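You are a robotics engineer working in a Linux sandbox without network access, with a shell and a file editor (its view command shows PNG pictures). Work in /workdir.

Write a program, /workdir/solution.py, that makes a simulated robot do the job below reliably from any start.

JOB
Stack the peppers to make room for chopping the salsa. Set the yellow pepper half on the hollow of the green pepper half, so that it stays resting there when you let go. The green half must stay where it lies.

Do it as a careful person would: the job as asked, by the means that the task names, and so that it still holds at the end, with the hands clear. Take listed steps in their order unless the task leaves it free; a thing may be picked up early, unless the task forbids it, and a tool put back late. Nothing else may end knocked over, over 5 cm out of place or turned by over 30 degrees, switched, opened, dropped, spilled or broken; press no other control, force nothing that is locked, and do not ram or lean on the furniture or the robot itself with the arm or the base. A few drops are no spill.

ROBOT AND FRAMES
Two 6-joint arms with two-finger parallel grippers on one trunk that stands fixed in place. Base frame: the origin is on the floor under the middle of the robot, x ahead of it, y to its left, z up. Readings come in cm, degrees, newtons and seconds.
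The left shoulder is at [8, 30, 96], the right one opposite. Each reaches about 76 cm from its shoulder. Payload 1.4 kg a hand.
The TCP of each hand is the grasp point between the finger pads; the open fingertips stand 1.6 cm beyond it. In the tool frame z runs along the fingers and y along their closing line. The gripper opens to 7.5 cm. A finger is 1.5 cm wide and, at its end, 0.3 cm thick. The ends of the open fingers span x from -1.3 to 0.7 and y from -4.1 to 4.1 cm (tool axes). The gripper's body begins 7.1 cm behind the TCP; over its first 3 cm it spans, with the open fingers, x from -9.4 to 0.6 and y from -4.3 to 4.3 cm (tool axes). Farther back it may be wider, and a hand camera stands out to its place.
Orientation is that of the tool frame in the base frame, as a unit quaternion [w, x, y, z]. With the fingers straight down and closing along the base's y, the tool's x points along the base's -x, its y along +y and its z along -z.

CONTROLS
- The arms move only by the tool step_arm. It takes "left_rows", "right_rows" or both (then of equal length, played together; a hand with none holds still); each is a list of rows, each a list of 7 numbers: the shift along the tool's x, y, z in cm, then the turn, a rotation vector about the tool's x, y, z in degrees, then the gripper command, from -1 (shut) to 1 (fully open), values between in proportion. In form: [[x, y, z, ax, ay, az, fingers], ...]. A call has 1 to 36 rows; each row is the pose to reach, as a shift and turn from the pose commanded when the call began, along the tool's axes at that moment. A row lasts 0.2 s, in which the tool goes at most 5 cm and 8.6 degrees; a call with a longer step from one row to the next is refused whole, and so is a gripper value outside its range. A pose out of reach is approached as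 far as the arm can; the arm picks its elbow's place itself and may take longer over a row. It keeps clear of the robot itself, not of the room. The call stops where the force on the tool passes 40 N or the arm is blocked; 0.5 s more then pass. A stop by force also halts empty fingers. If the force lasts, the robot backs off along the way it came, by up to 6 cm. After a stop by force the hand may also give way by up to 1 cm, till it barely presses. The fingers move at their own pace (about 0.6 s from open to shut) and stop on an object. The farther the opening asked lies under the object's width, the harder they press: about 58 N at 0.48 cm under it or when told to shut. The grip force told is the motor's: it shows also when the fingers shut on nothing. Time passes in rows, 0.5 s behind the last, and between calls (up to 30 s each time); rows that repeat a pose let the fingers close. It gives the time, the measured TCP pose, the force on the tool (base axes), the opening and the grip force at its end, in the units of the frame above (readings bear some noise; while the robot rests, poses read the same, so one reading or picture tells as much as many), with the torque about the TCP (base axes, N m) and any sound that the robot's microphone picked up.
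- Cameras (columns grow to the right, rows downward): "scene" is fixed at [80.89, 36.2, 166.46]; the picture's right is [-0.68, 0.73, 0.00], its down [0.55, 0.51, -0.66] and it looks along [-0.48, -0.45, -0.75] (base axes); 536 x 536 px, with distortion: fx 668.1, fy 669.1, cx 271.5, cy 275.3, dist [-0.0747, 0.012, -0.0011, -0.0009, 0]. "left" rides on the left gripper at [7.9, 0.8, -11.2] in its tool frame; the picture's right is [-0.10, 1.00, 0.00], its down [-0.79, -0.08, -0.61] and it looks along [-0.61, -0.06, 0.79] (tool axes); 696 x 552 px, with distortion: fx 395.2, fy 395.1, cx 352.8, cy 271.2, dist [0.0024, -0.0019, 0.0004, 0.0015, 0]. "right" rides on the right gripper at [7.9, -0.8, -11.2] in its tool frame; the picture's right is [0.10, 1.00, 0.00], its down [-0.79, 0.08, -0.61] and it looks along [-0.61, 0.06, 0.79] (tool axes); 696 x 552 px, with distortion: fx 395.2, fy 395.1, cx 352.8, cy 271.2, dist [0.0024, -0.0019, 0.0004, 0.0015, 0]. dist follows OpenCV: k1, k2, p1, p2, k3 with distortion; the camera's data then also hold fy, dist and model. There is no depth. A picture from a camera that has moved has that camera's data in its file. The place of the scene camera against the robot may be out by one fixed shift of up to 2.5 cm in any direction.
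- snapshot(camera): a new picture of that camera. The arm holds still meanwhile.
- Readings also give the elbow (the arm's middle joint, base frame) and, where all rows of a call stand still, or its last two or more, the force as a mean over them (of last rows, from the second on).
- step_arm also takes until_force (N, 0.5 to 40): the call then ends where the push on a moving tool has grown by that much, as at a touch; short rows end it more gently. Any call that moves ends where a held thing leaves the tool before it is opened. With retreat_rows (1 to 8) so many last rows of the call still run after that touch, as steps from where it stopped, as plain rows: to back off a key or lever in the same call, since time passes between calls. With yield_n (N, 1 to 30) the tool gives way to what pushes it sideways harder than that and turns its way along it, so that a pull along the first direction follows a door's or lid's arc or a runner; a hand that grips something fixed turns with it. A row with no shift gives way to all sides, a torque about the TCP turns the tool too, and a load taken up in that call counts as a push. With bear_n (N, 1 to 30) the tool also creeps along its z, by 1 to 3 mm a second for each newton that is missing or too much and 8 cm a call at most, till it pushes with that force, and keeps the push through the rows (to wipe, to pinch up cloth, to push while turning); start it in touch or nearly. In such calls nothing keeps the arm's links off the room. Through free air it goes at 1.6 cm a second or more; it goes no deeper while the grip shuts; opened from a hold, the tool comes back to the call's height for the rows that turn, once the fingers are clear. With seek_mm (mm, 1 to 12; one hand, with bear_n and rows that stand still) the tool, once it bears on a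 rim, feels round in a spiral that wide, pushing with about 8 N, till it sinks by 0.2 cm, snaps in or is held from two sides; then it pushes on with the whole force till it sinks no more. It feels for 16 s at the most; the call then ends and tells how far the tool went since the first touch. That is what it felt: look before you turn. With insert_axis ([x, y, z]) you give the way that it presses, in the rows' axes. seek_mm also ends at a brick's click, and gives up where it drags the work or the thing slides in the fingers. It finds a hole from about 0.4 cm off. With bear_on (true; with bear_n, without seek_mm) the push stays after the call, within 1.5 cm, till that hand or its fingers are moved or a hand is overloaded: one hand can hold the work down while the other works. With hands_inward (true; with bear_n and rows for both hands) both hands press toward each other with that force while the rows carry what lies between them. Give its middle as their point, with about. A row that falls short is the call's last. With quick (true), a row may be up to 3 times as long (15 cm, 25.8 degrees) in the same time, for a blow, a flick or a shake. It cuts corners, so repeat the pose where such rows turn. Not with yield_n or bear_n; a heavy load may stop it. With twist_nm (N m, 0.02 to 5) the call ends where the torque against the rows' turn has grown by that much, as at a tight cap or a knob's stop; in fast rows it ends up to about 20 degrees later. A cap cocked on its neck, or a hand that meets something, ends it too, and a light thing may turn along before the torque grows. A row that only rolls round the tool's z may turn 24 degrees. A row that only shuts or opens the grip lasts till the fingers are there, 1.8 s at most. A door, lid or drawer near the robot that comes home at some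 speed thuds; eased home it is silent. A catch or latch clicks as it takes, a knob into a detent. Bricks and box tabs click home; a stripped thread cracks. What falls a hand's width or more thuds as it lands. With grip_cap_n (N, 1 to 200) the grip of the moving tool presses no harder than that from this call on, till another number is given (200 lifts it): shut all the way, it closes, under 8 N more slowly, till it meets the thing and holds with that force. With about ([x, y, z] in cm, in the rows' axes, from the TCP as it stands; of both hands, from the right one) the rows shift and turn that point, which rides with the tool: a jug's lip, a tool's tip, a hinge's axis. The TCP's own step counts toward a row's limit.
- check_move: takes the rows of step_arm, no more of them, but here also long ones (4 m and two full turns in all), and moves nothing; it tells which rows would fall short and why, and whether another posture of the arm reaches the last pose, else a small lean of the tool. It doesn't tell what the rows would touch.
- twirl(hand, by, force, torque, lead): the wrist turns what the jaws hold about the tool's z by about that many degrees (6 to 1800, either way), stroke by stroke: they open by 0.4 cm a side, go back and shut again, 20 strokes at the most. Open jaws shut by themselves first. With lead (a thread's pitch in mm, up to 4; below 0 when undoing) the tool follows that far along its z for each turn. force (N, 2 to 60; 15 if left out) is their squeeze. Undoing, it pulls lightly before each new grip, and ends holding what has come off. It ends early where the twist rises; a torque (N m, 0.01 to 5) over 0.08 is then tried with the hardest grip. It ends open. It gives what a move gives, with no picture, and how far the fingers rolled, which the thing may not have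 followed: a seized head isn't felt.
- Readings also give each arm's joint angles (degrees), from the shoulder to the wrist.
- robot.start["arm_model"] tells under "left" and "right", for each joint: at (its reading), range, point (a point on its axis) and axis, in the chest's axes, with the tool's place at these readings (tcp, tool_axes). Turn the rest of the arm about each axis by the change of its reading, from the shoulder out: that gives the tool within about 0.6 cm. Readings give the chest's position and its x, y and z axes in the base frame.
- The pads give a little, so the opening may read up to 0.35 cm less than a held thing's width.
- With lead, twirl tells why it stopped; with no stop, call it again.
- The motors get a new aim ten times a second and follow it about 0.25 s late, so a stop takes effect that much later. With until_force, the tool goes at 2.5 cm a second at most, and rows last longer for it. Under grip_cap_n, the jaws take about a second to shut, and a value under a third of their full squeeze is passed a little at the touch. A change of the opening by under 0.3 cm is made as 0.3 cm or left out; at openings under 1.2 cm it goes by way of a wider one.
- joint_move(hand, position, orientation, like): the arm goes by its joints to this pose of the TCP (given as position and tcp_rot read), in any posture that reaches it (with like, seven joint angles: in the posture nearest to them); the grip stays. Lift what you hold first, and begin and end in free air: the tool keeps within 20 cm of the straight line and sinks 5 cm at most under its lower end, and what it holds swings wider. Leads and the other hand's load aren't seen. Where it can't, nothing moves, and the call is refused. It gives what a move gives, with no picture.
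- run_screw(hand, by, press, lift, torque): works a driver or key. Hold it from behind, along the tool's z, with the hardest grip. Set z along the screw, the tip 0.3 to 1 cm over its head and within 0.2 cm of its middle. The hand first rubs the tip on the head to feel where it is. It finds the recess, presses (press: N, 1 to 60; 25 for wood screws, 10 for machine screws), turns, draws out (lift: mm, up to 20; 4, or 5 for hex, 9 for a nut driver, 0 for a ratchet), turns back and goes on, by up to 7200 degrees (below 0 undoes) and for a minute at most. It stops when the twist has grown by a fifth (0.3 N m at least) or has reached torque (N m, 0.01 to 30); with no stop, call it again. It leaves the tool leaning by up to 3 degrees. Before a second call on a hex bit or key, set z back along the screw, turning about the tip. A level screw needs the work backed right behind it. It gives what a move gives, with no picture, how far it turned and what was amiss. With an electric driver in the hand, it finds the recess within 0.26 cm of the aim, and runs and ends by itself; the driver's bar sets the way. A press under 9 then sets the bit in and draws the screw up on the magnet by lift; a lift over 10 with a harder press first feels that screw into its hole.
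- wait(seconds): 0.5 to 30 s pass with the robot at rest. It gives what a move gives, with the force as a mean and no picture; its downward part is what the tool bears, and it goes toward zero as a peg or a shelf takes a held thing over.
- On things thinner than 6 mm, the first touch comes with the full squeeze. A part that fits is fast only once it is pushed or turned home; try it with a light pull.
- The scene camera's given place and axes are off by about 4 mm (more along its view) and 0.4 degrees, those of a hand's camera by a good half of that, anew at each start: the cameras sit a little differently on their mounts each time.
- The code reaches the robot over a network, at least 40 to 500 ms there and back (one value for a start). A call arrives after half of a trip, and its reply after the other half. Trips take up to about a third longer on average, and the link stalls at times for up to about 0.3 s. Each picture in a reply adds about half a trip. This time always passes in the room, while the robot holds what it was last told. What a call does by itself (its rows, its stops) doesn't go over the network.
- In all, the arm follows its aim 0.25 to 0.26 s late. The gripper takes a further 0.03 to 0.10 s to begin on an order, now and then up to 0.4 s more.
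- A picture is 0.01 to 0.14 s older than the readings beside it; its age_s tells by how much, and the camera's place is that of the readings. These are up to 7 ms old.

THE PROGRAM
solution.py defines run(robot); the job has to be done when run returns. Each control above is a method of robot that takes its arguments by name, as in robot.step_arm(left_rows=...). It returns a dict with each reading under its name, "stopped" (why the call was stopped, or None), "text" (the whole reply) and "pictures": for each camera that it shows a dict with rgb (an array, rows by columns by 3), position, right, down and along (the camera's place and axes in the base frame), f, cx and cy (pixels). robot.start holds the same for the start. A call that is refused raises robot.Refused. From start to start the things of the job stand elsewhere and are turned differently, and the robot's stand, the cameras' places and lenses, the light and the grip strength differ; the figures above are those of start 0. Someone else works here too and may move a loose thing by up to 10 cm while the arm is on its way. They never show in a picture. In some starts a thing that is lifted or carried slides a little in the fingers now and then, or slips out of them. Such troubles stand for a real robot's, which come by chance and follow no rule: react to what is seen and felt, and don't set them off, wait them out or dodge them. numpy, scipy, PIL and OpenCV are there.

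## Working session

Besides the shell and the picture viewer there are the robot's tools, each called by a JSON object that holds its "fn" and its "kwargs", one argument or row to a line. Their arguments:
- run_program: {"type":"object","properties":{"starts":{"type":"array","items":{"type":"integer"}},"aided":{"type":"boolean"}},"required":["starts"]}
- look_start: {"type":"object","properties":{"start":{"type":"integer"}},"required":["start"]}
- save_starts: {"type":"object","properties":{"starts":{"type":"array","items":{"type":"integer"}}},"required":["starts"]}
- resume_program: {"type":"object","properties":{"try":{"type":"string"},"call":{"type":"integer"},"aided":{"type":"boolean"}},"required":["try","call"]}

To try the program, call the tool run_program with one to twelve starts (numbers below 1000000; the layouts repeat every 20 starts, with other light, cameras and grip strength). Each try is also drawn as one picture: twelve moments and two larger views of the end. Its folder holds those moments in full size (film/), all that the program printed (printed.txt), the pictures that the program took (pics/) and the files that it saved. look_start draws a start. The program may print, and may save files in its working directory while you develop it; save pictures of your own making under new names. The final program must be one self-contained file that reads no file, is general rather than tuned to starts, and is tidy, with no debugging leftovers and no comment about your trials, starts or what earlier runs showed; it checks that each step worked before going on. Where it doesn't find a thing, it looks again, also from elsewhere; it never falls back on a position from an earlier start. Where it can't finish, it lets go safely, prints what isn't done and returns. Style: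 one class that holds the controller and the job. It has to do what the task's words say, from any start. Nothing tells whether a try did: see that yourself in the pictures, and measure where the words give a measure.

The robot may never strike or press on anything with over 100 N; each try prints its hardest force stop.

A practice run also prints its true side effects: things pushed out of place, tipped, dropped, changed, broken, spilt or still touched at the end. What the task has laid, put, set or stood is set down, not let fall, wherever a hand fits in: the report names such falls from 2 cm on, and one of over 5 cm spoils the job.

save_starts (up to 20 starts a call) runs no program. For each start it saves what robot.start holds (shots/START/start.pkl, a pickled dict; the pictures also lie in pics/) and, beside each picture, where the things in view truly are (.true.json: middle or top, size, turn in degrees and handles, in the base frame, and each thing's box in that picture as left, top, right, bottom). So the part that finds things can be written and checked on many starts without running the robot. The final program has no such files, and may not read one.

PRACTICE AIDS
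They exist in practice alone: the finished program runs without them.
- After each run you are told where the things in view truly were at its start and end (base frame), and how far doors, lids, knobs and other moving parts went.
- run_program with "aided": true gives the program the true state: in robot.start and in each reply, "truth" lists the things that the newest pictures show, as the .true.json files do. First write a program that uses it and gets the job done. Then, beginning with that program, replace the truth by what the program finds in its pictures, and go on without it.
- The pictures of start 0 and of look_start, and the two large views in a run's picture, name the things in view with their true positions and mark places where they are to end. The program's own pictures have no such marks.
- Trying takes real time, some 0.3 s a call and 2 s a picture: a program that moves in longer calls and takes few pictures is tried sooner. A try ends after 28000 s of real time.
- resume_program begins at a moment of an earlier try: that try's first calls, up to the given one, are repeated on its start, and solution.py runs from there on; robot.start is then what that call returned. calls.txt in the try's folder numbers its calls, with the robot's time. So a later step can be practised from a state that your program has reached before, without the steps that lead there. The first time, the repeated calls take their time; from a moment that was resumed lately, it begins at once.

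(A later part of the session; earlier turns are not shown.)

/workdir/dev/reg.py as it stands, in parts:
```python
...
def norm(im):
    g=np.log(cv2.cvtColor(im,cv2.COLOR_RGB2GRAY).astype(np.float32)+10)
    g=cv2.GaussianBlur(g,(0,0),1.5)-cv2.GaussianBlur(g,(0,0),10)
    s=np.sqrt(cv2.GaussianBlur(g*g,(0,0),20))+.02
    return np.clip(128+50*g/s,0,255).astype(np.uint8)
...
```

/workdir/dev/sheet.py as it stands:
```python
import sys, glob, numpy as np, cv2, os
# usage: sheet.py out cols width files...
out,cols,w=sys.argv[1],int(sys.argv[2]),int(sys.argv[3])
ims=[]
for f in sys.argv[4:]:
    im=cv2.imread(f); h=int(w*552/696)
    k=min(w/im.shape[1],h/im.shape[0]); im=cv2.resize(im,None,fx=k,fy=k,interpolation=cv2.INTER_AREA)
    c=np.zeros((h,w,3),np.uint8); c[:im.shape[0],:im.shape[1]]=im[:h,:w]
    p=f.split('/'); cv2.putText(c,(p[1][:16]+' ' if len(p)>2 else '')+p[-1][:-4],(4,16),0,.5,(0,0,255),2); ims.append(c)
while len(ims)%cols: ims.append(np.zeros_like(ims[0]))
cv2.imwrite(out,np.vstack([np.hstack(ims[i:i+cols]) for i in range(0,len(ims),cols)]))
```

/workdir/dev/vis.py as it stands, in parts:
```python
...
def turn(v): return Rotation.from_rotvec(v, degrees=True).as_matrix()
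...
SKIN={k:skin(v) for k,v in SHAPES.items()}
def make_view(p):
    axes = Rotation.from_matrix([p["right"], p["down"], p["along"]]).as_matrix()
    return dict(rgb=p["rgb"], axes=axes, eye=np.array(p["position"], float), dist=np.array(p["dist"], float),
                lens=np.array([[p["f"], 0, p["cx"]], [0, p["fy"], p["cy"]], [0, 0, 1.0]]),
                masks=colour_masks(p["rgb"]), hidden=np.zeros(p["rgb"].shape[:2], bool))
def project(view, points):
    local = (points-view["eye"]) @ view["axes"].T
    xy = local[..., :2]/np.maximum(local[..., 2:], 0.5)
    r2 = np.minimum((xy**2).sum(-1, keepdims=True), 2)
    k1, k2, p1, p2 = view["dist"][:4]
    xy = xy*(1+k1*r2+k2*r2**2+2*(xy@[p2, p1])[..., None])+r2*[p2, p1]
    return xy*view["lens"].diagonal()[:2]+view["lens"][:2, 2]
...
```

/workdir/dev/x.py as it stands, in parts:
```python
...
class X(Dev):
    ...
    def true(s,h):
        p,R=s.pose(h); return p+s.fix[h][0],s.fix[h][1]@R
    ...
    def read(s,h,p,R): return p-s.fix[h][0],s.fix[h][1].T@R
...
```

View /workdir/runs/016_start9/film.png

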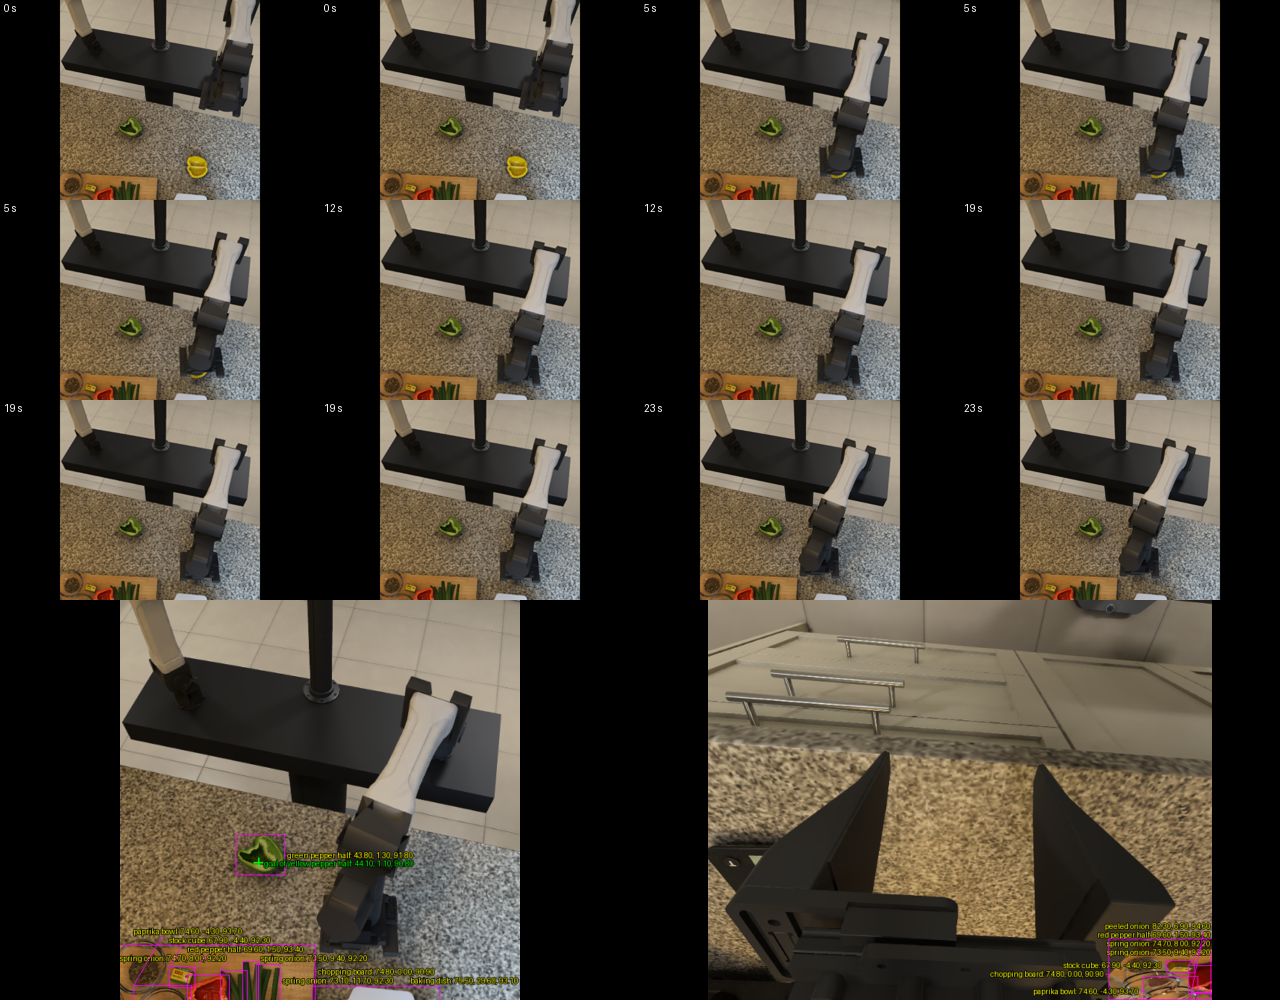

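```bash
cd /workdir && cat > dev/t_mount.py <<'E'
import json,glob,sys,cv2
exec(open('dev/base.py').read())
ims=[]
for s in range(20):
    st=pickle.load(open(f'shots/{s}/start.pkl','rb'))
    o=[]
    for h in ('left','right'):
        p=st['pictures'][h]; q=st[h+'_tcp_rot']; R=Rot.from_quat([*q[1:],q[0]]).as_matrix()
        o.append(f"{R.T@(np.array(p['position'])-st[h+'_position'])} {R.T@p['along']} {p['rgb'].shape[:2]} f{p['f']:.0f}")
    T={}
    for f in glob.glob(f'shots/{s}/pics/*.true.json'):
        for t in json.load(open(f))['things']: T[t['name']]=t
    y=np.array(T['yellow pepper half']['centre'][:2]); g=np.array(T['green pepper half']['centre'][:2])
    near=sorted((round(float(np.linalg.norm(np.array(t['centre'][:2])-y))),n) for n,t in T.items() if 'pepper half' not in n or 'red' in n)[:2]
    print(s,' | '.join(o),st['pictures']['scene']['rgb'].shape[:2],near)
E
python3 dev/t_mount.py; python3 dev/sheet.py dev/s.png 5 380 shots/{0,1,2,3,4,5,6,7,8,10,11,12,13,17,18}/pics/*left.png
```

```text
0 [  7.96   0.81 -11.21] [-0.61 -0.06  0.79] (552, 696) f395 | [  7.87  -0.81 -11.09] [-0.61  0.06  0.79] (552, 696) f395 (536, 536) [(84, 'kitchen scale')]
1 [  7.99   0.79 -11.23] [-0.61 -0.06  0.79] (552, 696) f395 | [  7.88  -0.79 -11.1 ] [-0.61  0.06  0.79] (552, 696) f395 (536, 536) [(90, 'kitchen scale'), (96, 'kitchen scale tare button')]
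2 [  7.94   0.76 -11.22] [-0.61 -0.06  0.79] (552, 696) f395 | [  7.95  -0.77 -11.15] [-0.61  0.06  0.79] (552, 696) f395 (536, 536) [(21, 'left middle cupboard door'), (41, 'right middle cupboard door')]
3 [  8.01   0.79 -11.24] [-0.61 -0.06  0.79] (552, 696) f395 | [  7.92  -0.8  -11.1 ] [-0.61  0.06  0.79] (552, 696) f395 (536, 536) [(20, 'left middle cupboard door'), (36, 'stock cube')]
4 [  7.94   0.74 -11.18] [-0.61 -0.06  0.79] (552, 696) f395 | [  8.02  -0.75 -11.07] [-0.61  0.06  0.79] (552, 696) f395 (536, 536) [(93, 'top pan unit pan drawer'), (95, 'kitchen scale')]
5 [  7.96   0.87 -11.23] [-0.61 -0.06  0.79] (552, 696) f395 | [  7.94  -0.8  -11.11] [-0.61  0.06  0.79] (552, 696) f395 (536, 536) [(97, 'kitchen scale')]
6 [  7.89   0.82 -11.21] [-0.61 -0.06  0.79] (552, 696) f395 | [  7.93  -0.83 -11.11] [-0.61  0.06  0.79] (552, 696) f395 (536, 536) [(88, 'kitchen scale')]
7 [  7.96   0.75 -11.23] [-0.61 -0.06  0.79] (552, 696) f395 | [  7.97  -0.75 -11.12] [-0.61  0.06  0.79] (552, 696) f395 (536, 536) [(60, 'pastry brush'), (84, 'kitchen scale')]
8 [  7.9    0.74 -11.23] [-0.61 -0.06  0.79] (552, 696) f395 | [  8.    -0.79 -11.05] [-0.61  0.06  0.79] (552, 696) f395 (536, 536) [(79, 'kitchen scale')]
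9 [  7.86   0.77 -11.24] [-0.61 -0.06  0.79] (552, 696) f395 | [  8.01  -0.82 -11.14] [-0.61  0.06  0.79] (552, 696) f395 (536, 536) [(93, 'top pan unit pan drawer'), (94, 'kitchen scale')]
10 [  7.91   0.76 -11.22] [-0.61 -0.06  0.79] (552, 696) f395 | [  8.02  -0.74 -11.11] [-0.61  0.06  0.79] (552, 696) f395 (536, 536) [(62, 'teaspoon'), (80, 'kitchen scale')]
11 [  7.9    0.82 -11.24] [-0.61 -0.06  0.79] (552, 696) f395 | [  7.97  -0.83 -11.12] [-0.61  0.06  0.79] (552, 696) f395 (536, 536) [(83, 'kitchen scale'), (88, 'kitchen scale tare button')]
12 [  7.9    0.75 -11.2 ] [-0.61 -0.06  0.79] (552, 696) f395 | [  8.01  -0.75 -11.1 ] [-0.61  0.06  0.79] (552, 696) f395 (536, 536) [(22, 'stock cube'), (25, 'right middle cupboard door')]
13 [  7.93   0.74 -11.24] [-0.61 -0.06  0.79] (552, 696) f395 | [  7.97  -0.74 -11.15] [-0.61  0.06  0.79] (552, 696) f395 (536, 536) [(26, 'left middle cupboard door'), (26, 'right middle cupboard door')]
14 [  7.97   0.75 -11.2 ] [-0.61 -0.06  0.79] (552, 696) f395 | [  7.94  -0.75 -11.17] [-0.61  0.06  0.79] (552, 696) f395 (536, 536) [(56, 'teaspoon'), (58, 'pastry brush')]
15 [  7.97   0.78 -11.21] [-0.61 -0.06  0.79] (552, 696) f395 | [  7.93  -0.77 -11.13] [-0.61  0.06  0.79] (552, 696) f395 (536, 536) [(57, 'teaspoon'), (87, 'kitchen scale')]
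16 [  7.98   0.82 -11.22] [-0.61 -0.06  0.79] (552, 696) f395 | [  7.9   -0.84 -11.11] [-0.61  0.06  0.79] (552, 696) f395 (536, 536) [(13, 'left middle cupboard door'), (34, 'right middle cupboard door')]
17 [  7.94   0.86 -11.23] [-0.61 -0.06  0.79] (552, 696) f395 | [  7.95  -0.82 -11.11] [-0.61  0.06  0.79] (552, 696) f395 (536, 536) [(22, 'left middle cupboard door'), (30, 'right middle cupboard door')]
18 [  7.97   0.74 -11.23] [-0.61 -0.06  0.79] (552, 696) f395 | [  7.94  -0.72 -11.11] [-0.61  0.06  0.79] (552, 696) f395 (536, 536) [(17, 'left middle cupboard door'), (37, 'right middle cupboard door')]
19 [  7.96   0.73 -11.23] [-0.61 -0.06  0.79] (552, 696) f395 | [  7.96  -0.76 -11.14] [-0.61  0.06  0.79] (552, 696) f395 (536, 536) [(64, 'teaspoon'), (66, 'pastry brush')]
```

View /workdir/dev/s.png

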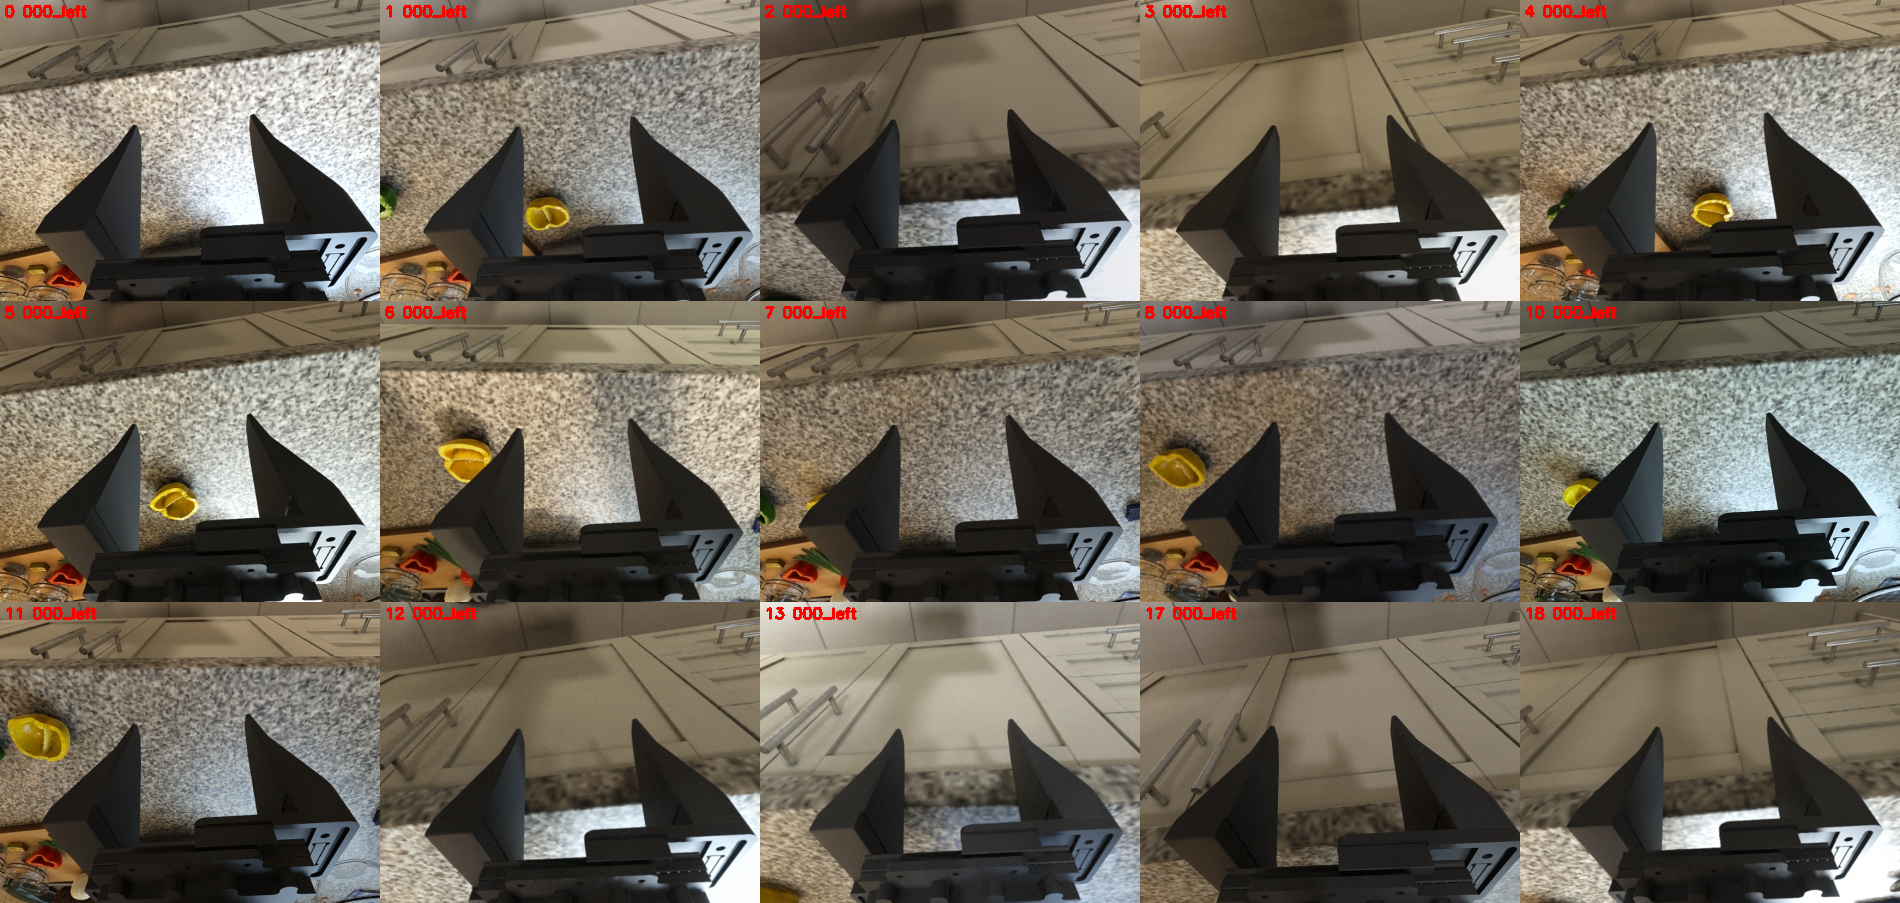

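```bash
cd /workdir && python3 - <<'E'
import cv2,numpy as np
a=cv2.imread('runs/005_start9/pics/000_left.png'); b=cv2.imread('runs/005_start9/pics/036_left.png')
out=[]
for im in (a,b):
    im=(255*(im/255.)**.6).astype(np.uint8)[180:]
    im=cv2.resize(im,None,fx=2,fy=2,interpolation=cv2.INTER_CUBIC)
    for x in range(0,696,50): cv2.line(im,(2*x,0),(2*x,8),(0,0,255)); cv2.putText(im,str(x),(2*x,22),0,.5,(0,0,255))
    for y in range(200,552,50): cv2.line(im,(0,2*(y-180)),(8,2*(y-180)),(0,0,255)); cv2.putText(im,str(y),(10,2*(y-180)),0,.5,(0,0,255))
    out.append(im)
cv2.imwrite('dev/o.png',np.vstack(out))
E
```

```text
(no output)
```

View /workdir/dev/o.png

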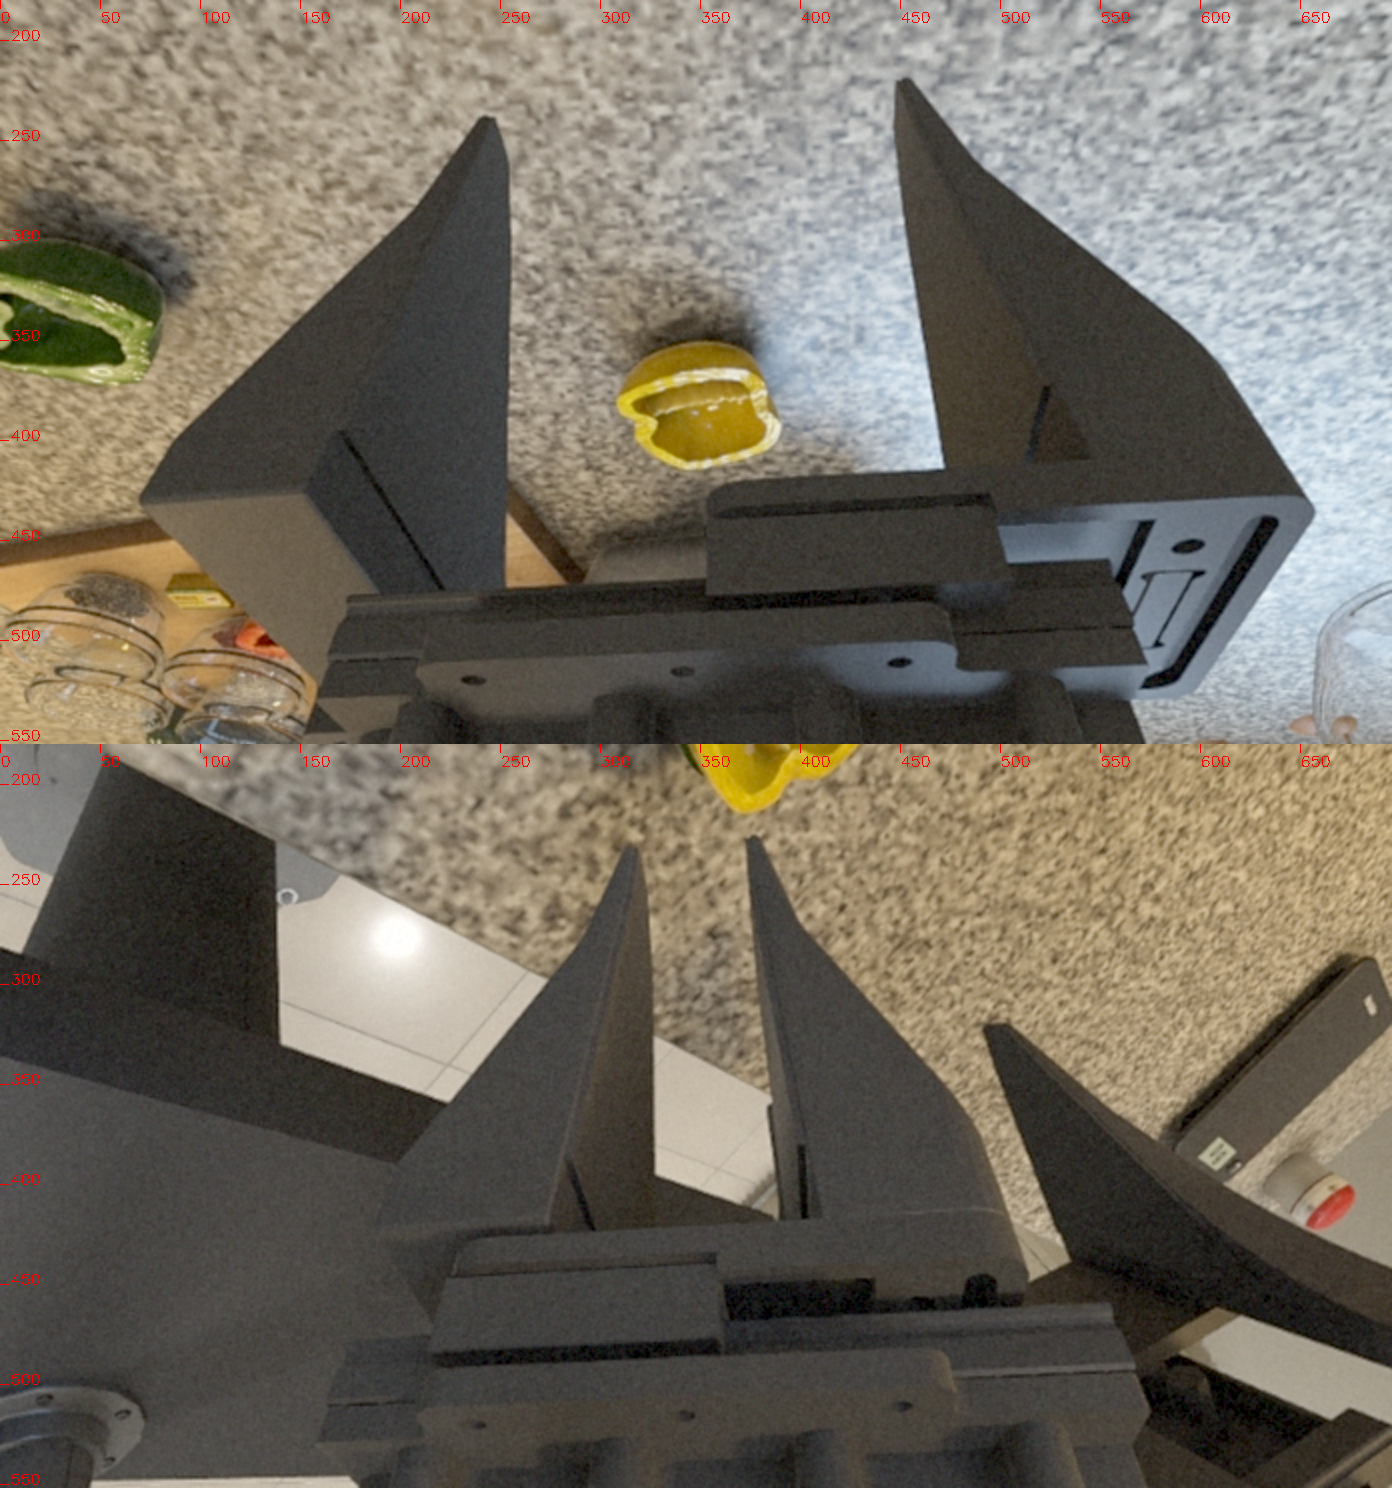

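```bash
cd /workdir && cat > dev/t_fing.py <<'E'
import json,glob,sys,cv2,itertools
exec(open('dev/base.py').read()); exec(open('dev/vis.py').read())
from scipy.optimize import minimize
def tv(st,p,h):
    q=st[h+'_tcp_rot']; R=Rot.from_quat([*q[1:],q[0]]).as_matrix(); v=make_view(p)
    v['eye']=R.T@(v['eye']-st[h+'_position']); v['axes']=v['axes']@R; return v
st=pickle.load(open('shots/9/start.pkl','rb')); v=tv(st,st['pictures']['left'],'left')
# (left open, right open, left 1.95, right 1.95)
pts=[[(253,450),(472,413),(328,400),None],[(255,266),(448,250),(323,258),(375,252)],[(247,239),(448,220),(319,230),(373,226)],[(241,239),(456,219),(313,231),(380,226)],
     [(208,284),(489,264),(292,278),(401,272)],[(103,384),(596,349),(214,372),(482,364)],[(70,428),(657,434),(190,420),(514,440)]]
M=[]
for k,p in enumerate(pts):
    def res(x):
        r=[]
        for j,(u,(s,g)) in enumerate(zip(p,((-1,7.5),(1,7.5),(-1,1.95),(1,1.95)))):
            if u is None: continue
            e=project(v,np.array([x[0],s*(g/2+x[1]),x[2]]))-u
            if k==0: e=e*[1,.05]
            r+=list(e)
        return r
    o=least_squares(res,[0,0,0]); M.append(o.x); print(o.x,np.round(o.fun))
M=np.array(M)
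def outline(M,gap): return np.array([M*[1,s,1]+[0,s*gap/2,0] for s in (-1,1)])
def calib(v,M,gap):
    im=np.log(cv2.GaussianBlur(v['rgb'].max(2).astype(np.float32),(0,0),1)+10)
    O=outline(M,gap)[:,:6]; t=np.linspace(0,1,14,endpoint=False)[:,None]
    P=(O[:,:-1,None]*(1-t)+O[:,1:,None]*t)
    uv=project(v,O); d=np.diff(uv,axis=1); n=d[...,::-1]*[1,-1]/np.linalg.norm(d,axis=-1,keepdims=True)*np.array([-1,1])[:,None,None]
    n=n[:,:,None]*1.5
    def score(x):
        uv=project(v,P+x[...,None,None,None,:]); S=lambda u: ndimage.map_coordinates(im,[u[...,1],u[...,0]],order=1,mode='nearest')
        return np.clip(S(uv+n)-S(uv-n),-.5,.5).mean((-1,-2,-3))
    x=np.zeros(3)
    for step in (.12,.03):
        G=x+step*np.array(list(itertools.product(range(-6,7),repeat=3))); s=score(G); x=G[s.argmax()]
    return x,s.max()
R={'left':[],'right':[]}
ims=[]
for s in range(20):
    st=pickle.load(open(f'shots/{s}/start.pkl','rb'))
    for h in R:
        v=tv(st,st['pictures'][h],h); x,sc=calib(v,M,7.5); R[h].append(x); print(s,h,x,round(sc,2))
        if s in (1,2,8,9,12,17):
            im=v['rgb'].copy(); cv2.polylines(im,list(np.int32(project(v,outline(M,7.5)+x))),False,(255,0,0)); ims.append(im[180:460,40:680,::-1])
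for h in R: print(h,np.mean(R[h],0),np.std(R[h],0))
print(M+np.mean(R['left']+R['right'],0)*[1,0,1])
cv2.imwrite('dev/o.png',np.vstack([np.hstack(ims[i:i+3]) for i in range(0,12,3)]))
E
python3 dev/t_fing.py
```

```text
[-3.5   0.22 -2.1 ] [ 1. -4.  2. -3.  1. -2.]
[-0.52 -0.11  0.53] [ 2. -2.  7. -2.  8.  0.  3.  2.]
[ 0.63 -0.13  0.59] [ 2. -2.  8. -1.  8.  0.  2.  0.]
[0.62 0.11 0.61] [ 2. -1.  7. -0.  7.  0.  2. -0.]
[ 0.54  0.58 -1.88] [ 3.  1.  8. -1.  8.  0.  2. -2.]
[ 0.62  2.   -5.42] [ 7. -2. 14.  2. 10.  3. -0. -5.]
[ 0.3   2.32 -6.82] [  2.  18.   2. -19.   6.  20.   1. -17.]
0 left [0.36 0.12 0.24] 0.46
0 right [-0.21 -0.12  0.9 ] 0.36
1 left [0.09 0.18 0.42] 0.46
1 right [-0.09 -0.18  0.9 ] 0.42
2 left [ 0.63 -0.03  0.39] 0.42
2 right [ 0.09 -0.3   0.24] 0.44
3 left [ 0.3  -0.03  0.36] 0.44
3 right [ 0.57 -0.06  0.18] 0.44
4 left [ 0.42 -0.3   0.45] 0.47
4 right [ 0.57 -0.15  0.69] 0.44
5 left [0.3  0.03 0.54] 0.44
5 right [ 0.48 -0.03  0.06] 0.44
6 left [-0.18  0.12  0.72] 0.48
6 right [ 0.03 -0.21  0.9 ] 0.43
7 left [ 0.21 -0.12  0.57] 0.46
7 right [0.   0.12 0.6 ] 0.44
8 left [ 0.21 -0.15  0.84] 0.47
8 right [ 0.54 -0.18  0.  ] 0.45
9 left [-0.21 -0.21  0.36] 0.47
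9 right [ 0.45 -0.06  0.27] 0.45
10 left [0.15 0.   0.9 ] 0.43
10 right [0.45 0.09 0.54] 0.43
11 left [ 0.18 -0.06  0.81] 0.47
11 right [ 0.24 -0.15  0.42] 0.43
12 left [0.09 0.24 0.27] 0.43
12 right [0.09 0.06 0.72] 0.43
13 left [-0.09  0.09  0.63] 0.44
13 right [0.06 0.   0.6 ] 0.45
14 left [ 0.48 -0.21  0.24] 0.45
14 right [0.   0.   0.87] 0.46
15 left [-0.15 -0.09  0.9 ] 0.48
15 right [0.3  0.21 0.36] 0.42
16 left [0.21 0.03 0.75] 0.45
16 right [0.18 0.06 0.9 ] 0.41
17 left [ 0.66  0.12 -0.18] 0.44
17 right [ 0.24 -0.36  0.54] 0.47
18 left [0.09 0.06 0.69] 0.43
18 right [0.12 0.12 0.9 ] 0.38
19 left [ 0.21 -0.18  0.66] 0.47
19 right [ 0.03 -0.18  0.66] 0.44
left [ 0.2  -0.02  0.53] [0.24 0.14 0.27]
right [ 0.21 -0.07  0.56] [0.23 0.15 0.29]
[[-3.3   0.22 -1.55]
 [-0.32 -0.11  1.07]
 [ 0.84 -0.13  1.13]
 [ 0.82  0.11  1.15]
 [ 0.74  0.58 -1.34]
 [ 0.83  2.   -4.88]
 [ 0.5   2.32 -6.27]]
```

View /workdir/dev/o.png

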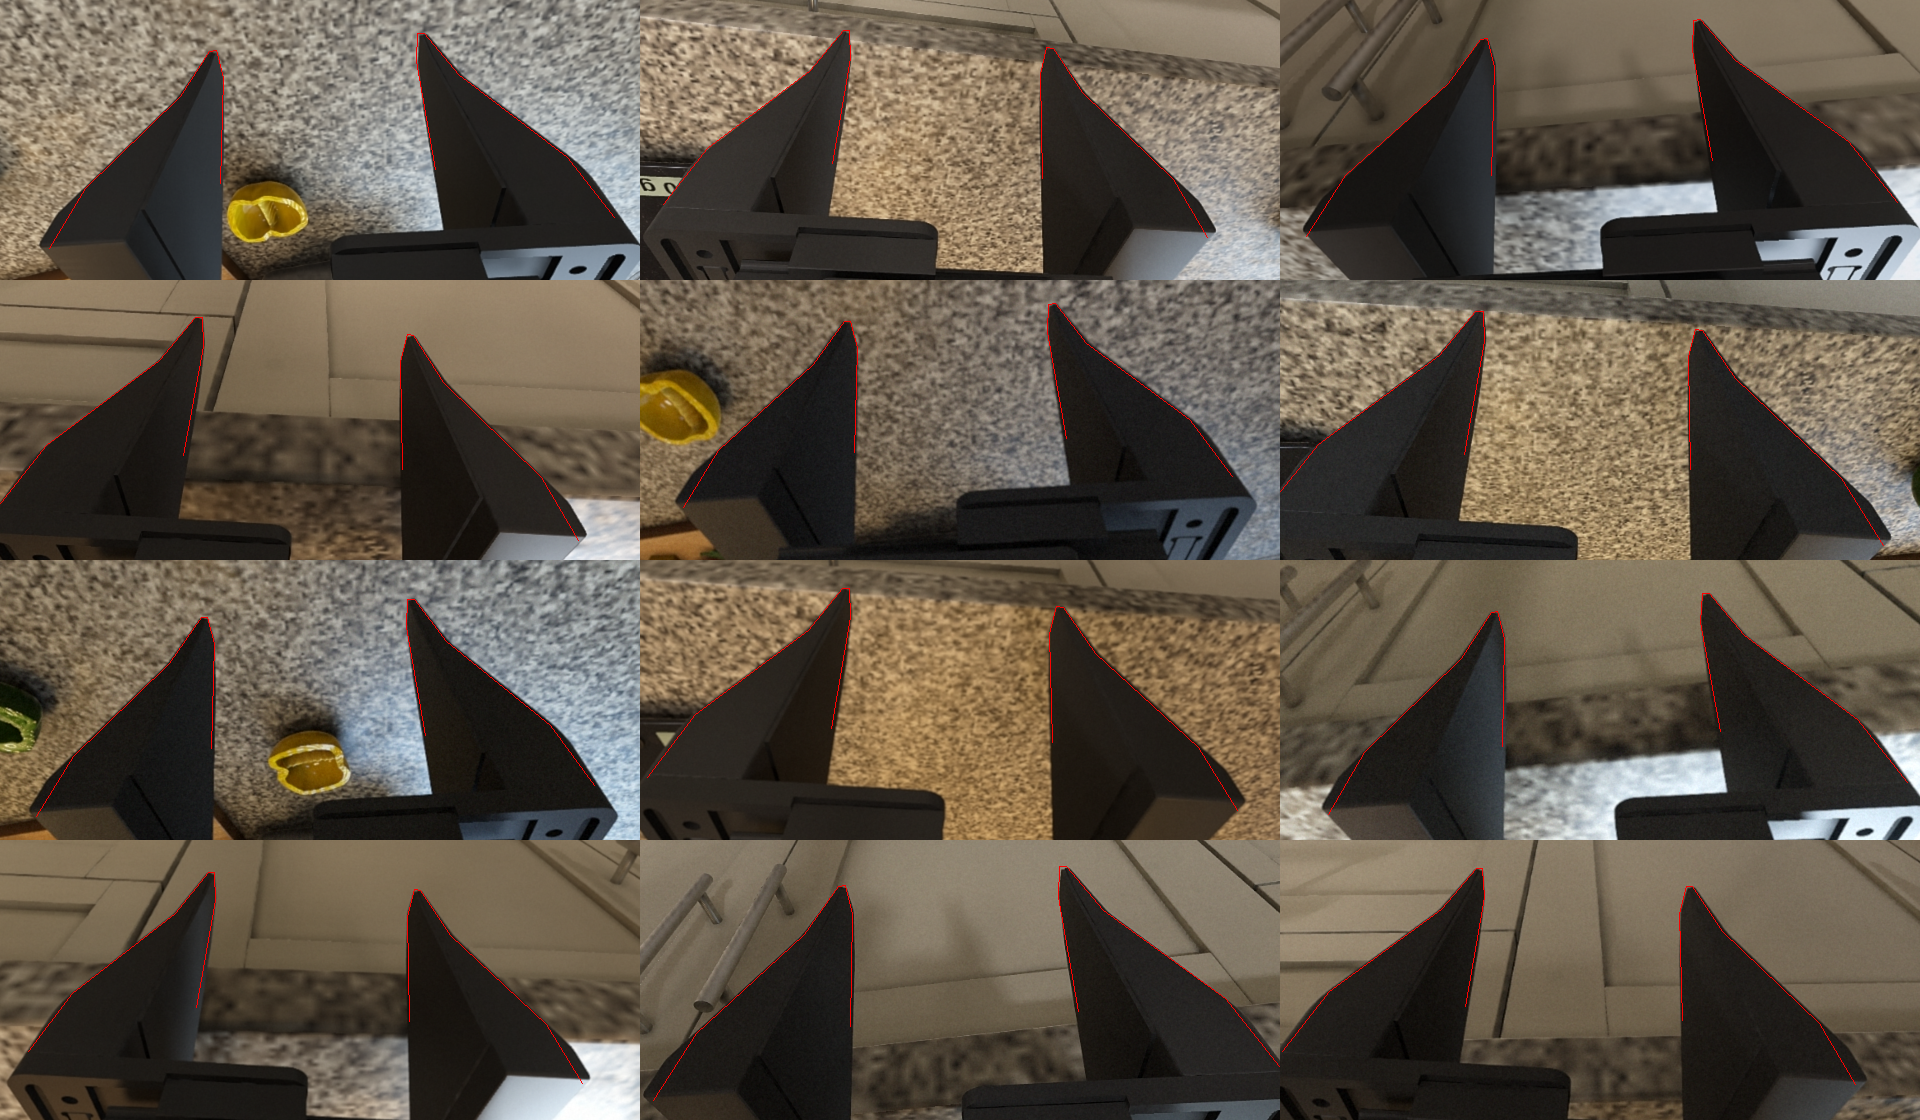

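```bash
cd /workdir && python3 - <<'E'
s=open('dev/t_fing.py').read()
s=s[:s.index("R={'left'")]+'''
V=[]
for s in range(20):
    st=pickle.load(open(f'shots/{s}/start.pkl','rb'))
    for h in ('left','right'):
        v=tv(st,st['pictures'][h],h); v['im']=np.log(cv2.GaussianBlur(v['rgb'].max(2).astype(np.float32),(0,0),1)+10); V.append(v)
def sc(v,M,x,n=7):
    O=outline(M,7.5)[:,:n]+x; t=np.linspace(0,1,14,endpoint=False)[:,None]
    P=(O[:,:-1,None]*(1-t)+O[:,1:,None]*t)
    uv=project(v,O); d=np.diff(uv,axis=1); nn=d[...,::-1]*[1,-1]/np.linalg.norm(d,axis=-1,keepdims=True)*np.array([-1,1])[:,None,None]
    nn=nn[:,:,None]*1.5; uv=project(v,P); S=lambda u: ndimage.map_coordinates(v['im'],[u[...,1],u[...,0]],order=1,mode='nearest')
    return np.clip(S(uv+nn)-S(uv-nn),-1,1).mean()
M=M+[.2,0,.55]; eye=np.array([7.9,0,-11.2])
for k in range(7):
    f=(3.75/(3.75+M[k,1])) if k<3 else (0.65-7.9)/(M[k,0]-7.9)
    p=eye+(M[k]+[0,3.75,0]-eye)*f; M[k]=p-[0,3.75,0]
print(M)
free=np.zeros((7,3),bool); free[:3,[0,2]]=1; free[3:,1:]=1
for it in range(3):
    X=np.array([calib(v,M,7.5)[0] for v in V]); print(X.mean(0),X.std(0))
    X[:,[0,2]]-=X.mean(0)[[0,2]]
    def f(p):
        m=M.copy(); m[free]+=p; return -np.mean([sc(v,m,x) for v,x in zip(V,X)])+.02*(p*p).sum()
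    o=minimize(f,np.zeros(free.sum()),method='Powell',options=dict(maxiter=2,xtol=.02,direc=np.eye(free.sum())*.05)); M[free]+=o.x; print(o.fun,M.round(2).tolist())
r=[calib(v,M,7.5) for v in V]; X=np.array([a for a,b in r]); print(X.mean(0),X.std(0),min(b for a,b in r))
a=np.array([-.5,0,.866]); print('along view',(X@a).std(),'across',(X@[.866,0,.5]).std())
'''
open('dev/t_fing2.py','w').write(s)
E
time python3 dev/t_fing2.py
```

```text
[-3.5   0.22 -2.1 ] [ 1. -4.  2. -3.  1. -2.]
[-0.52 -0.11  0.53] [ 2. -2.  7. -2.  8.  0.  3.  2.]
[ 0.63 -0.13  0.59] [ 2. -2.  8. -1.  8.  0.  2.  0.]
[0.62 0.11 0.61] [ 2. -1.  7. -0.  7.  0.  2. -0.]
[ 0.54  0.58 -1.88] [ 3.  1.  8. -1.  8.  0.  2. -2.]
[ 0.62  2.   -5.42] [ 7. -2. 14.  2. 10.  3. -0. -5.]
[ 0.3   2.32 -6.82] [  2.  18.   2. -19.   6.  20.   1. -17.]
[[-2.69  0.   -2.07]
 [-0.58 -0.    1.46]
 [ 0.58 -0.    1.58]
 [ 0.65  0.2   1.45]
 [ 0.65  0.63 -1.21]
 [ 0.65  2.14 -4.72]
 [ 0.65  2.2  -6.37]]
[ 0.   -0.04 -0.  ] [0.25 0.14 0.33]
-0.6969468331507448 [[-3.3, 0.0, -2.19], [-0.64, -0.0, 1.47], [0.55, -0.0, 1.51], [0.65, 0.21, 1.44], [0.65, 0.68, -1.19], [0.65, 2.17, -4.71], [0.65, 2.52, -5.78]]
[ 0.01 -0.04 -0.02] [0.25 0.15 0.32]
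-0.7232254494953785 [[-3.27, 0.0, -2.18], [-0.64, -0.0, 1.49], [0.56, -0.0, 1.49], [0.65, 0.21, 1.46], [0.65, 0.7, -1.23], [0.65, 2.15, -4.68], [0.65, 2.48, -5.55]]
[ 0.   -0.04 -0.01] [0.25 0.15 0.32]
-0.7365830061569999 [[-3.31, 0.0, -2.17], [-0.55, -0.0, 1.53], [0.59, -0.0, 1.45], [0.65, 0.21, 1.46], [0.65, 0.72, -1.25], [0.65, 2.09, -4.51], [0.65, 2.38, -5.24]]
[-0.01 -0.04  0.  ] [0.25 0.15 0.32] 0.45177346
along view 0.37069559107709926 across 0.16581679612677963
real	0m21.153s
user	0m19.633s
sys	0m1.687s
```

```bash
cd /workdir && python3 - <<'E'
import pickle,numpy as np
st=pickle.load(open('shots/3/start.pkl','rb'))
for h in ('left','right'):
    m=st['arm_model'][h]; print(m if not isinstance(m,dict) else {k:(v if k!='joints' else [(j['at'],j['range']) for j in v]) for k,v in m.items()})
print([k for k in st])
print({s:pickle.load(open(f'shots/{s}/start.pkl','rb'))['chest position'] for s in range(0,20,3)})
exec(open('dev/vis.py').read())
S=SKIN['yellow']; 
from scipy.interpolate import CubicSpline
for dy in range(-20,21,5):
    P=(S[6:]@turn([0,0,-dy]).T).reshape(-1,3); o=[]
    for off in (-.6,-.3,0,.3,.6):
        m=abs(P[:,1]-off)<1.15; o.append(f"{P[m,0].min():.2f}..{P[m,0].max():.2f}={np.ptp(P[m,0]):.2f}")
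    print(dy,o)
E
cat > dev/t_free.py <<'E'
import pickle
exec(open('dev/vis.py').read())
ims=[]
for s in range(20):
    st=pickle.load(open(f'shots/{s}/start.pkl','rb')); v=make_view(st['pictures']['scene'])
    res=.1; gx=np.arange(20,90,res); gy=np.arange(-45,45,res)
    X=np.stack(np.broadcast_arrays(gx[:,None],gy[None,:],90.),-1); uv=project(v,X).astype(np.float32)
    rgb=cv2.remap(v['rgb'],uv[...,0],uv[...,1],cv2.INTER_LINEAR)
    im=np.log(rgb.mean(2).astype(np.float32)+10); d=abs(cv2.GaussianBlur(im,(0,0),1.3)-cv2.GaussianBlur(im,(0,0),4))
    e=cv2.medianBlur(np.uint8(np.clip(d*2000,0,255)),21)
    ref=np.percentile(e[rgb.any(2)],80); m=e>.35*ref; print(s,ref,np.percentile(e[rgb.any(2)],[5,20,50]))
    o=rgb.copy(); o[~m]=o[~m]*[.5,.5,.5]+[0,0,100]; ims.append(cv2.resize(o,(380,296),interpolation=cv2.INTER_AREA)[::-1,::-1,::-1])
cv2.imwrite('dev/o.png',np.vstack([np.hstack(ims[i:i+5]) for i in range(0,20,5)]))
E
python3 dev/t_free.py
```

```text
{'at': [-0.36, 26.57, 0.0, 93.03, 60.0, 90.45, -0.34], 'range': [[-148.0, 173.0], [-88.0, 118.0], [0.0, 0.0], [2.0, 175.0], [-88.0, 88.0], [2.0, 178.0], [-118.0, 118.0]], 'point': [[6.0, 30.0, -4.09], [8.0, 30.01, 0.0], [8.0, 30.01, 0.0], [19.81, 30.08, 23.61], [44.08, 30.24, 16.72], [48.08, 30.27, 9.35], [44.15, 30.27, 5.79]], 'axis': [[0.0, 0.0, -1.0], [-0.0063, 1.0, 0.0], [0.0, 0.0, 0.0], [-0.0063, 1.0, 0.0], [-0.0063, 1.0, 0.0], [1.0, 0.0063, 0.007], [-0.0069, -0.0078, 0.9999]], 'slides': [False, False, False, False, False, False, False], 'tcp': [39.84, 30.37, -7.34], 'tool_axes': [[-1.0, -0.0005, -0.0069], [-0.0005, 1.0, 0.0078], [0.0069, 0.0078, -0.9999]]}
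{'at': [-0.26, 26.68, 0.0, 93.21, 59.79, 89.95, -0.27], 'range': [[-148.0, 173.0], [-88.0, 118.0], [0.0, 0.0], [2.0, 175.0], [-88.0, 88.0], [2.0, 178.0], [-118.0, 118.0]], 'point': [[6.0, -30.0, -4.09], [8.0, -30.01, 0.0], [8.0, -30.01, 0.0], [19.85, -30.06, 23.59], [44.08, -30.17, 16.58], [48.07, -30.19, 9.2], [44.14, -30.17, 5.65]], 'axis': [[0.0, 0.0, 1.0], [0.0045, 1.0, 0.0], [0.0, 0.0, 0.0], [0.0045, 1.0, 0.0], [0.0045, 1.0, 0.0], [-1.0, 0.0045, -0.0056], [0.0056, 0.0008, -1.0]], 'slides': [False, False, False, False, False, False, False], 'tcp': [39.82, -30.16, -7.47], 'tool_axes': [[-1.0, -0.0001, -0.0056], [-0.0001, 1.0, 0.0008], [0.0056, 0.0008, -1.0]]}
['stopped', 'text', 'time_s', 'left_position', 'left_tcp_rot', 'left_ft_force', 'left_moment', 'left_finger_gap', 'left_gripper_force', 'left_joint angles', 'left_elbow', 'right_position', 'right_tcp_rot', 'right_ft_force', 'right_moment', 'right_finger_gap', 'right_gripper_force', 'right_joint angles', 'right_elbow', 'chest position', 'chest axes', 'pictures', 'arm_model']
{0: [-0.0, 0.0, 95.99], 3: [-0.01, -0.0, 95.99], 6: [0.0, 0.01, 96.0], 9: [-0.01, 0.02, 96.01], 12: [0.01, -0.0, 96.0], 15: [-0.01, 0.01, 96.01], 18: [0.01, 0.0, 95.99]}
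-20 ['-3.64..3.91=7.54', '-3.64..3.91=7.54', '-3.64..3.91=7.54', '-3.64..3.84=7.48', '-3.64..3.64=7.28']
-15 ['-3.62..3.80=7.42', '-3.62..3.80=7.42', '-3.62..3.77=7.39', '-3.62..3.60=7.22', '-3.62..3.38=7.00']
-10 ['-3.59..3.67=7.25', '-3.59..3.66=7.25', '-3.59..3.53=7.12', '-3.59..3.34=6.93', '-3.59..3.28=6.87']
-5 ['-3.49..3.53=7.02', '-3.55..3.44=6.98', '-3.55..3.35=6.90', '-3.55..3.35=6.90', '-3.55..3.35=6.90']
0 ['-3.45..3.38=6.84', '-3.45..3.42=6.87', '-3.48..3.42=6.89', '-3.48..3.42=6.89', '-3.48..3.42=6.89']
5 ['-3.58..3.46=7.04', '-3.58..3.46=7.04', '-3.54..3.46=6.99', '-3.45..3.46=6.90', '-3.38..3.46=6.84']
10 ['-3.68..3.49=7.17', '-3.68..3.49=7.17', '-3.68..3.49=7.17', '-3.60..3.49=7.09', '-3.49..3.49=6.97']
15 ['-3.77..3.50=7.27', '-3.77..3.50=7.27', '-3.77..3.50=7.27', '-3.75..3.50=7.25', '-3.65..3.50=7.15']
20 ['-3.84..3.49=7.33', '-3.84..3.49=7.33', '-3.84..3.49=7.33', '-3.84..3.49=7.33', '-3.79..3.49=7.28']
0 157.0 [  9.  66. 123.]
1 150.0 [ 12.  54. 116.]
2 132.0 [20. 51. 90.]
3 144.0 [ 9. 29. 97.]
4 171.0 [ 11.  63. 134.]
5 146.0 [ 24.  54. 112.]
6 114.0 [ 9. 33. 78.]
7 168.0 [ 16.  74. 134.]
8 165.0 [ 17.  71. 128.]
9 157.0 [ 16.  69. 125.]
10 147.0 [  5.  37. 109.]
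11 154.0 [ 10.  44. 116.]
12 153.0 [14. 43. 99.]
13 146.0 [  4.  28. 108.]
14 145.0 [  9.  43. 111.]
15 139.0 [  4.  34. 108.]
16 163.0 [  4.  29. 122.]
17 129.0 [ 5. 35. 92.]
18 138.0 [  6.  25. 100.]
19 145.0 [ 15.  46. 100.]
```

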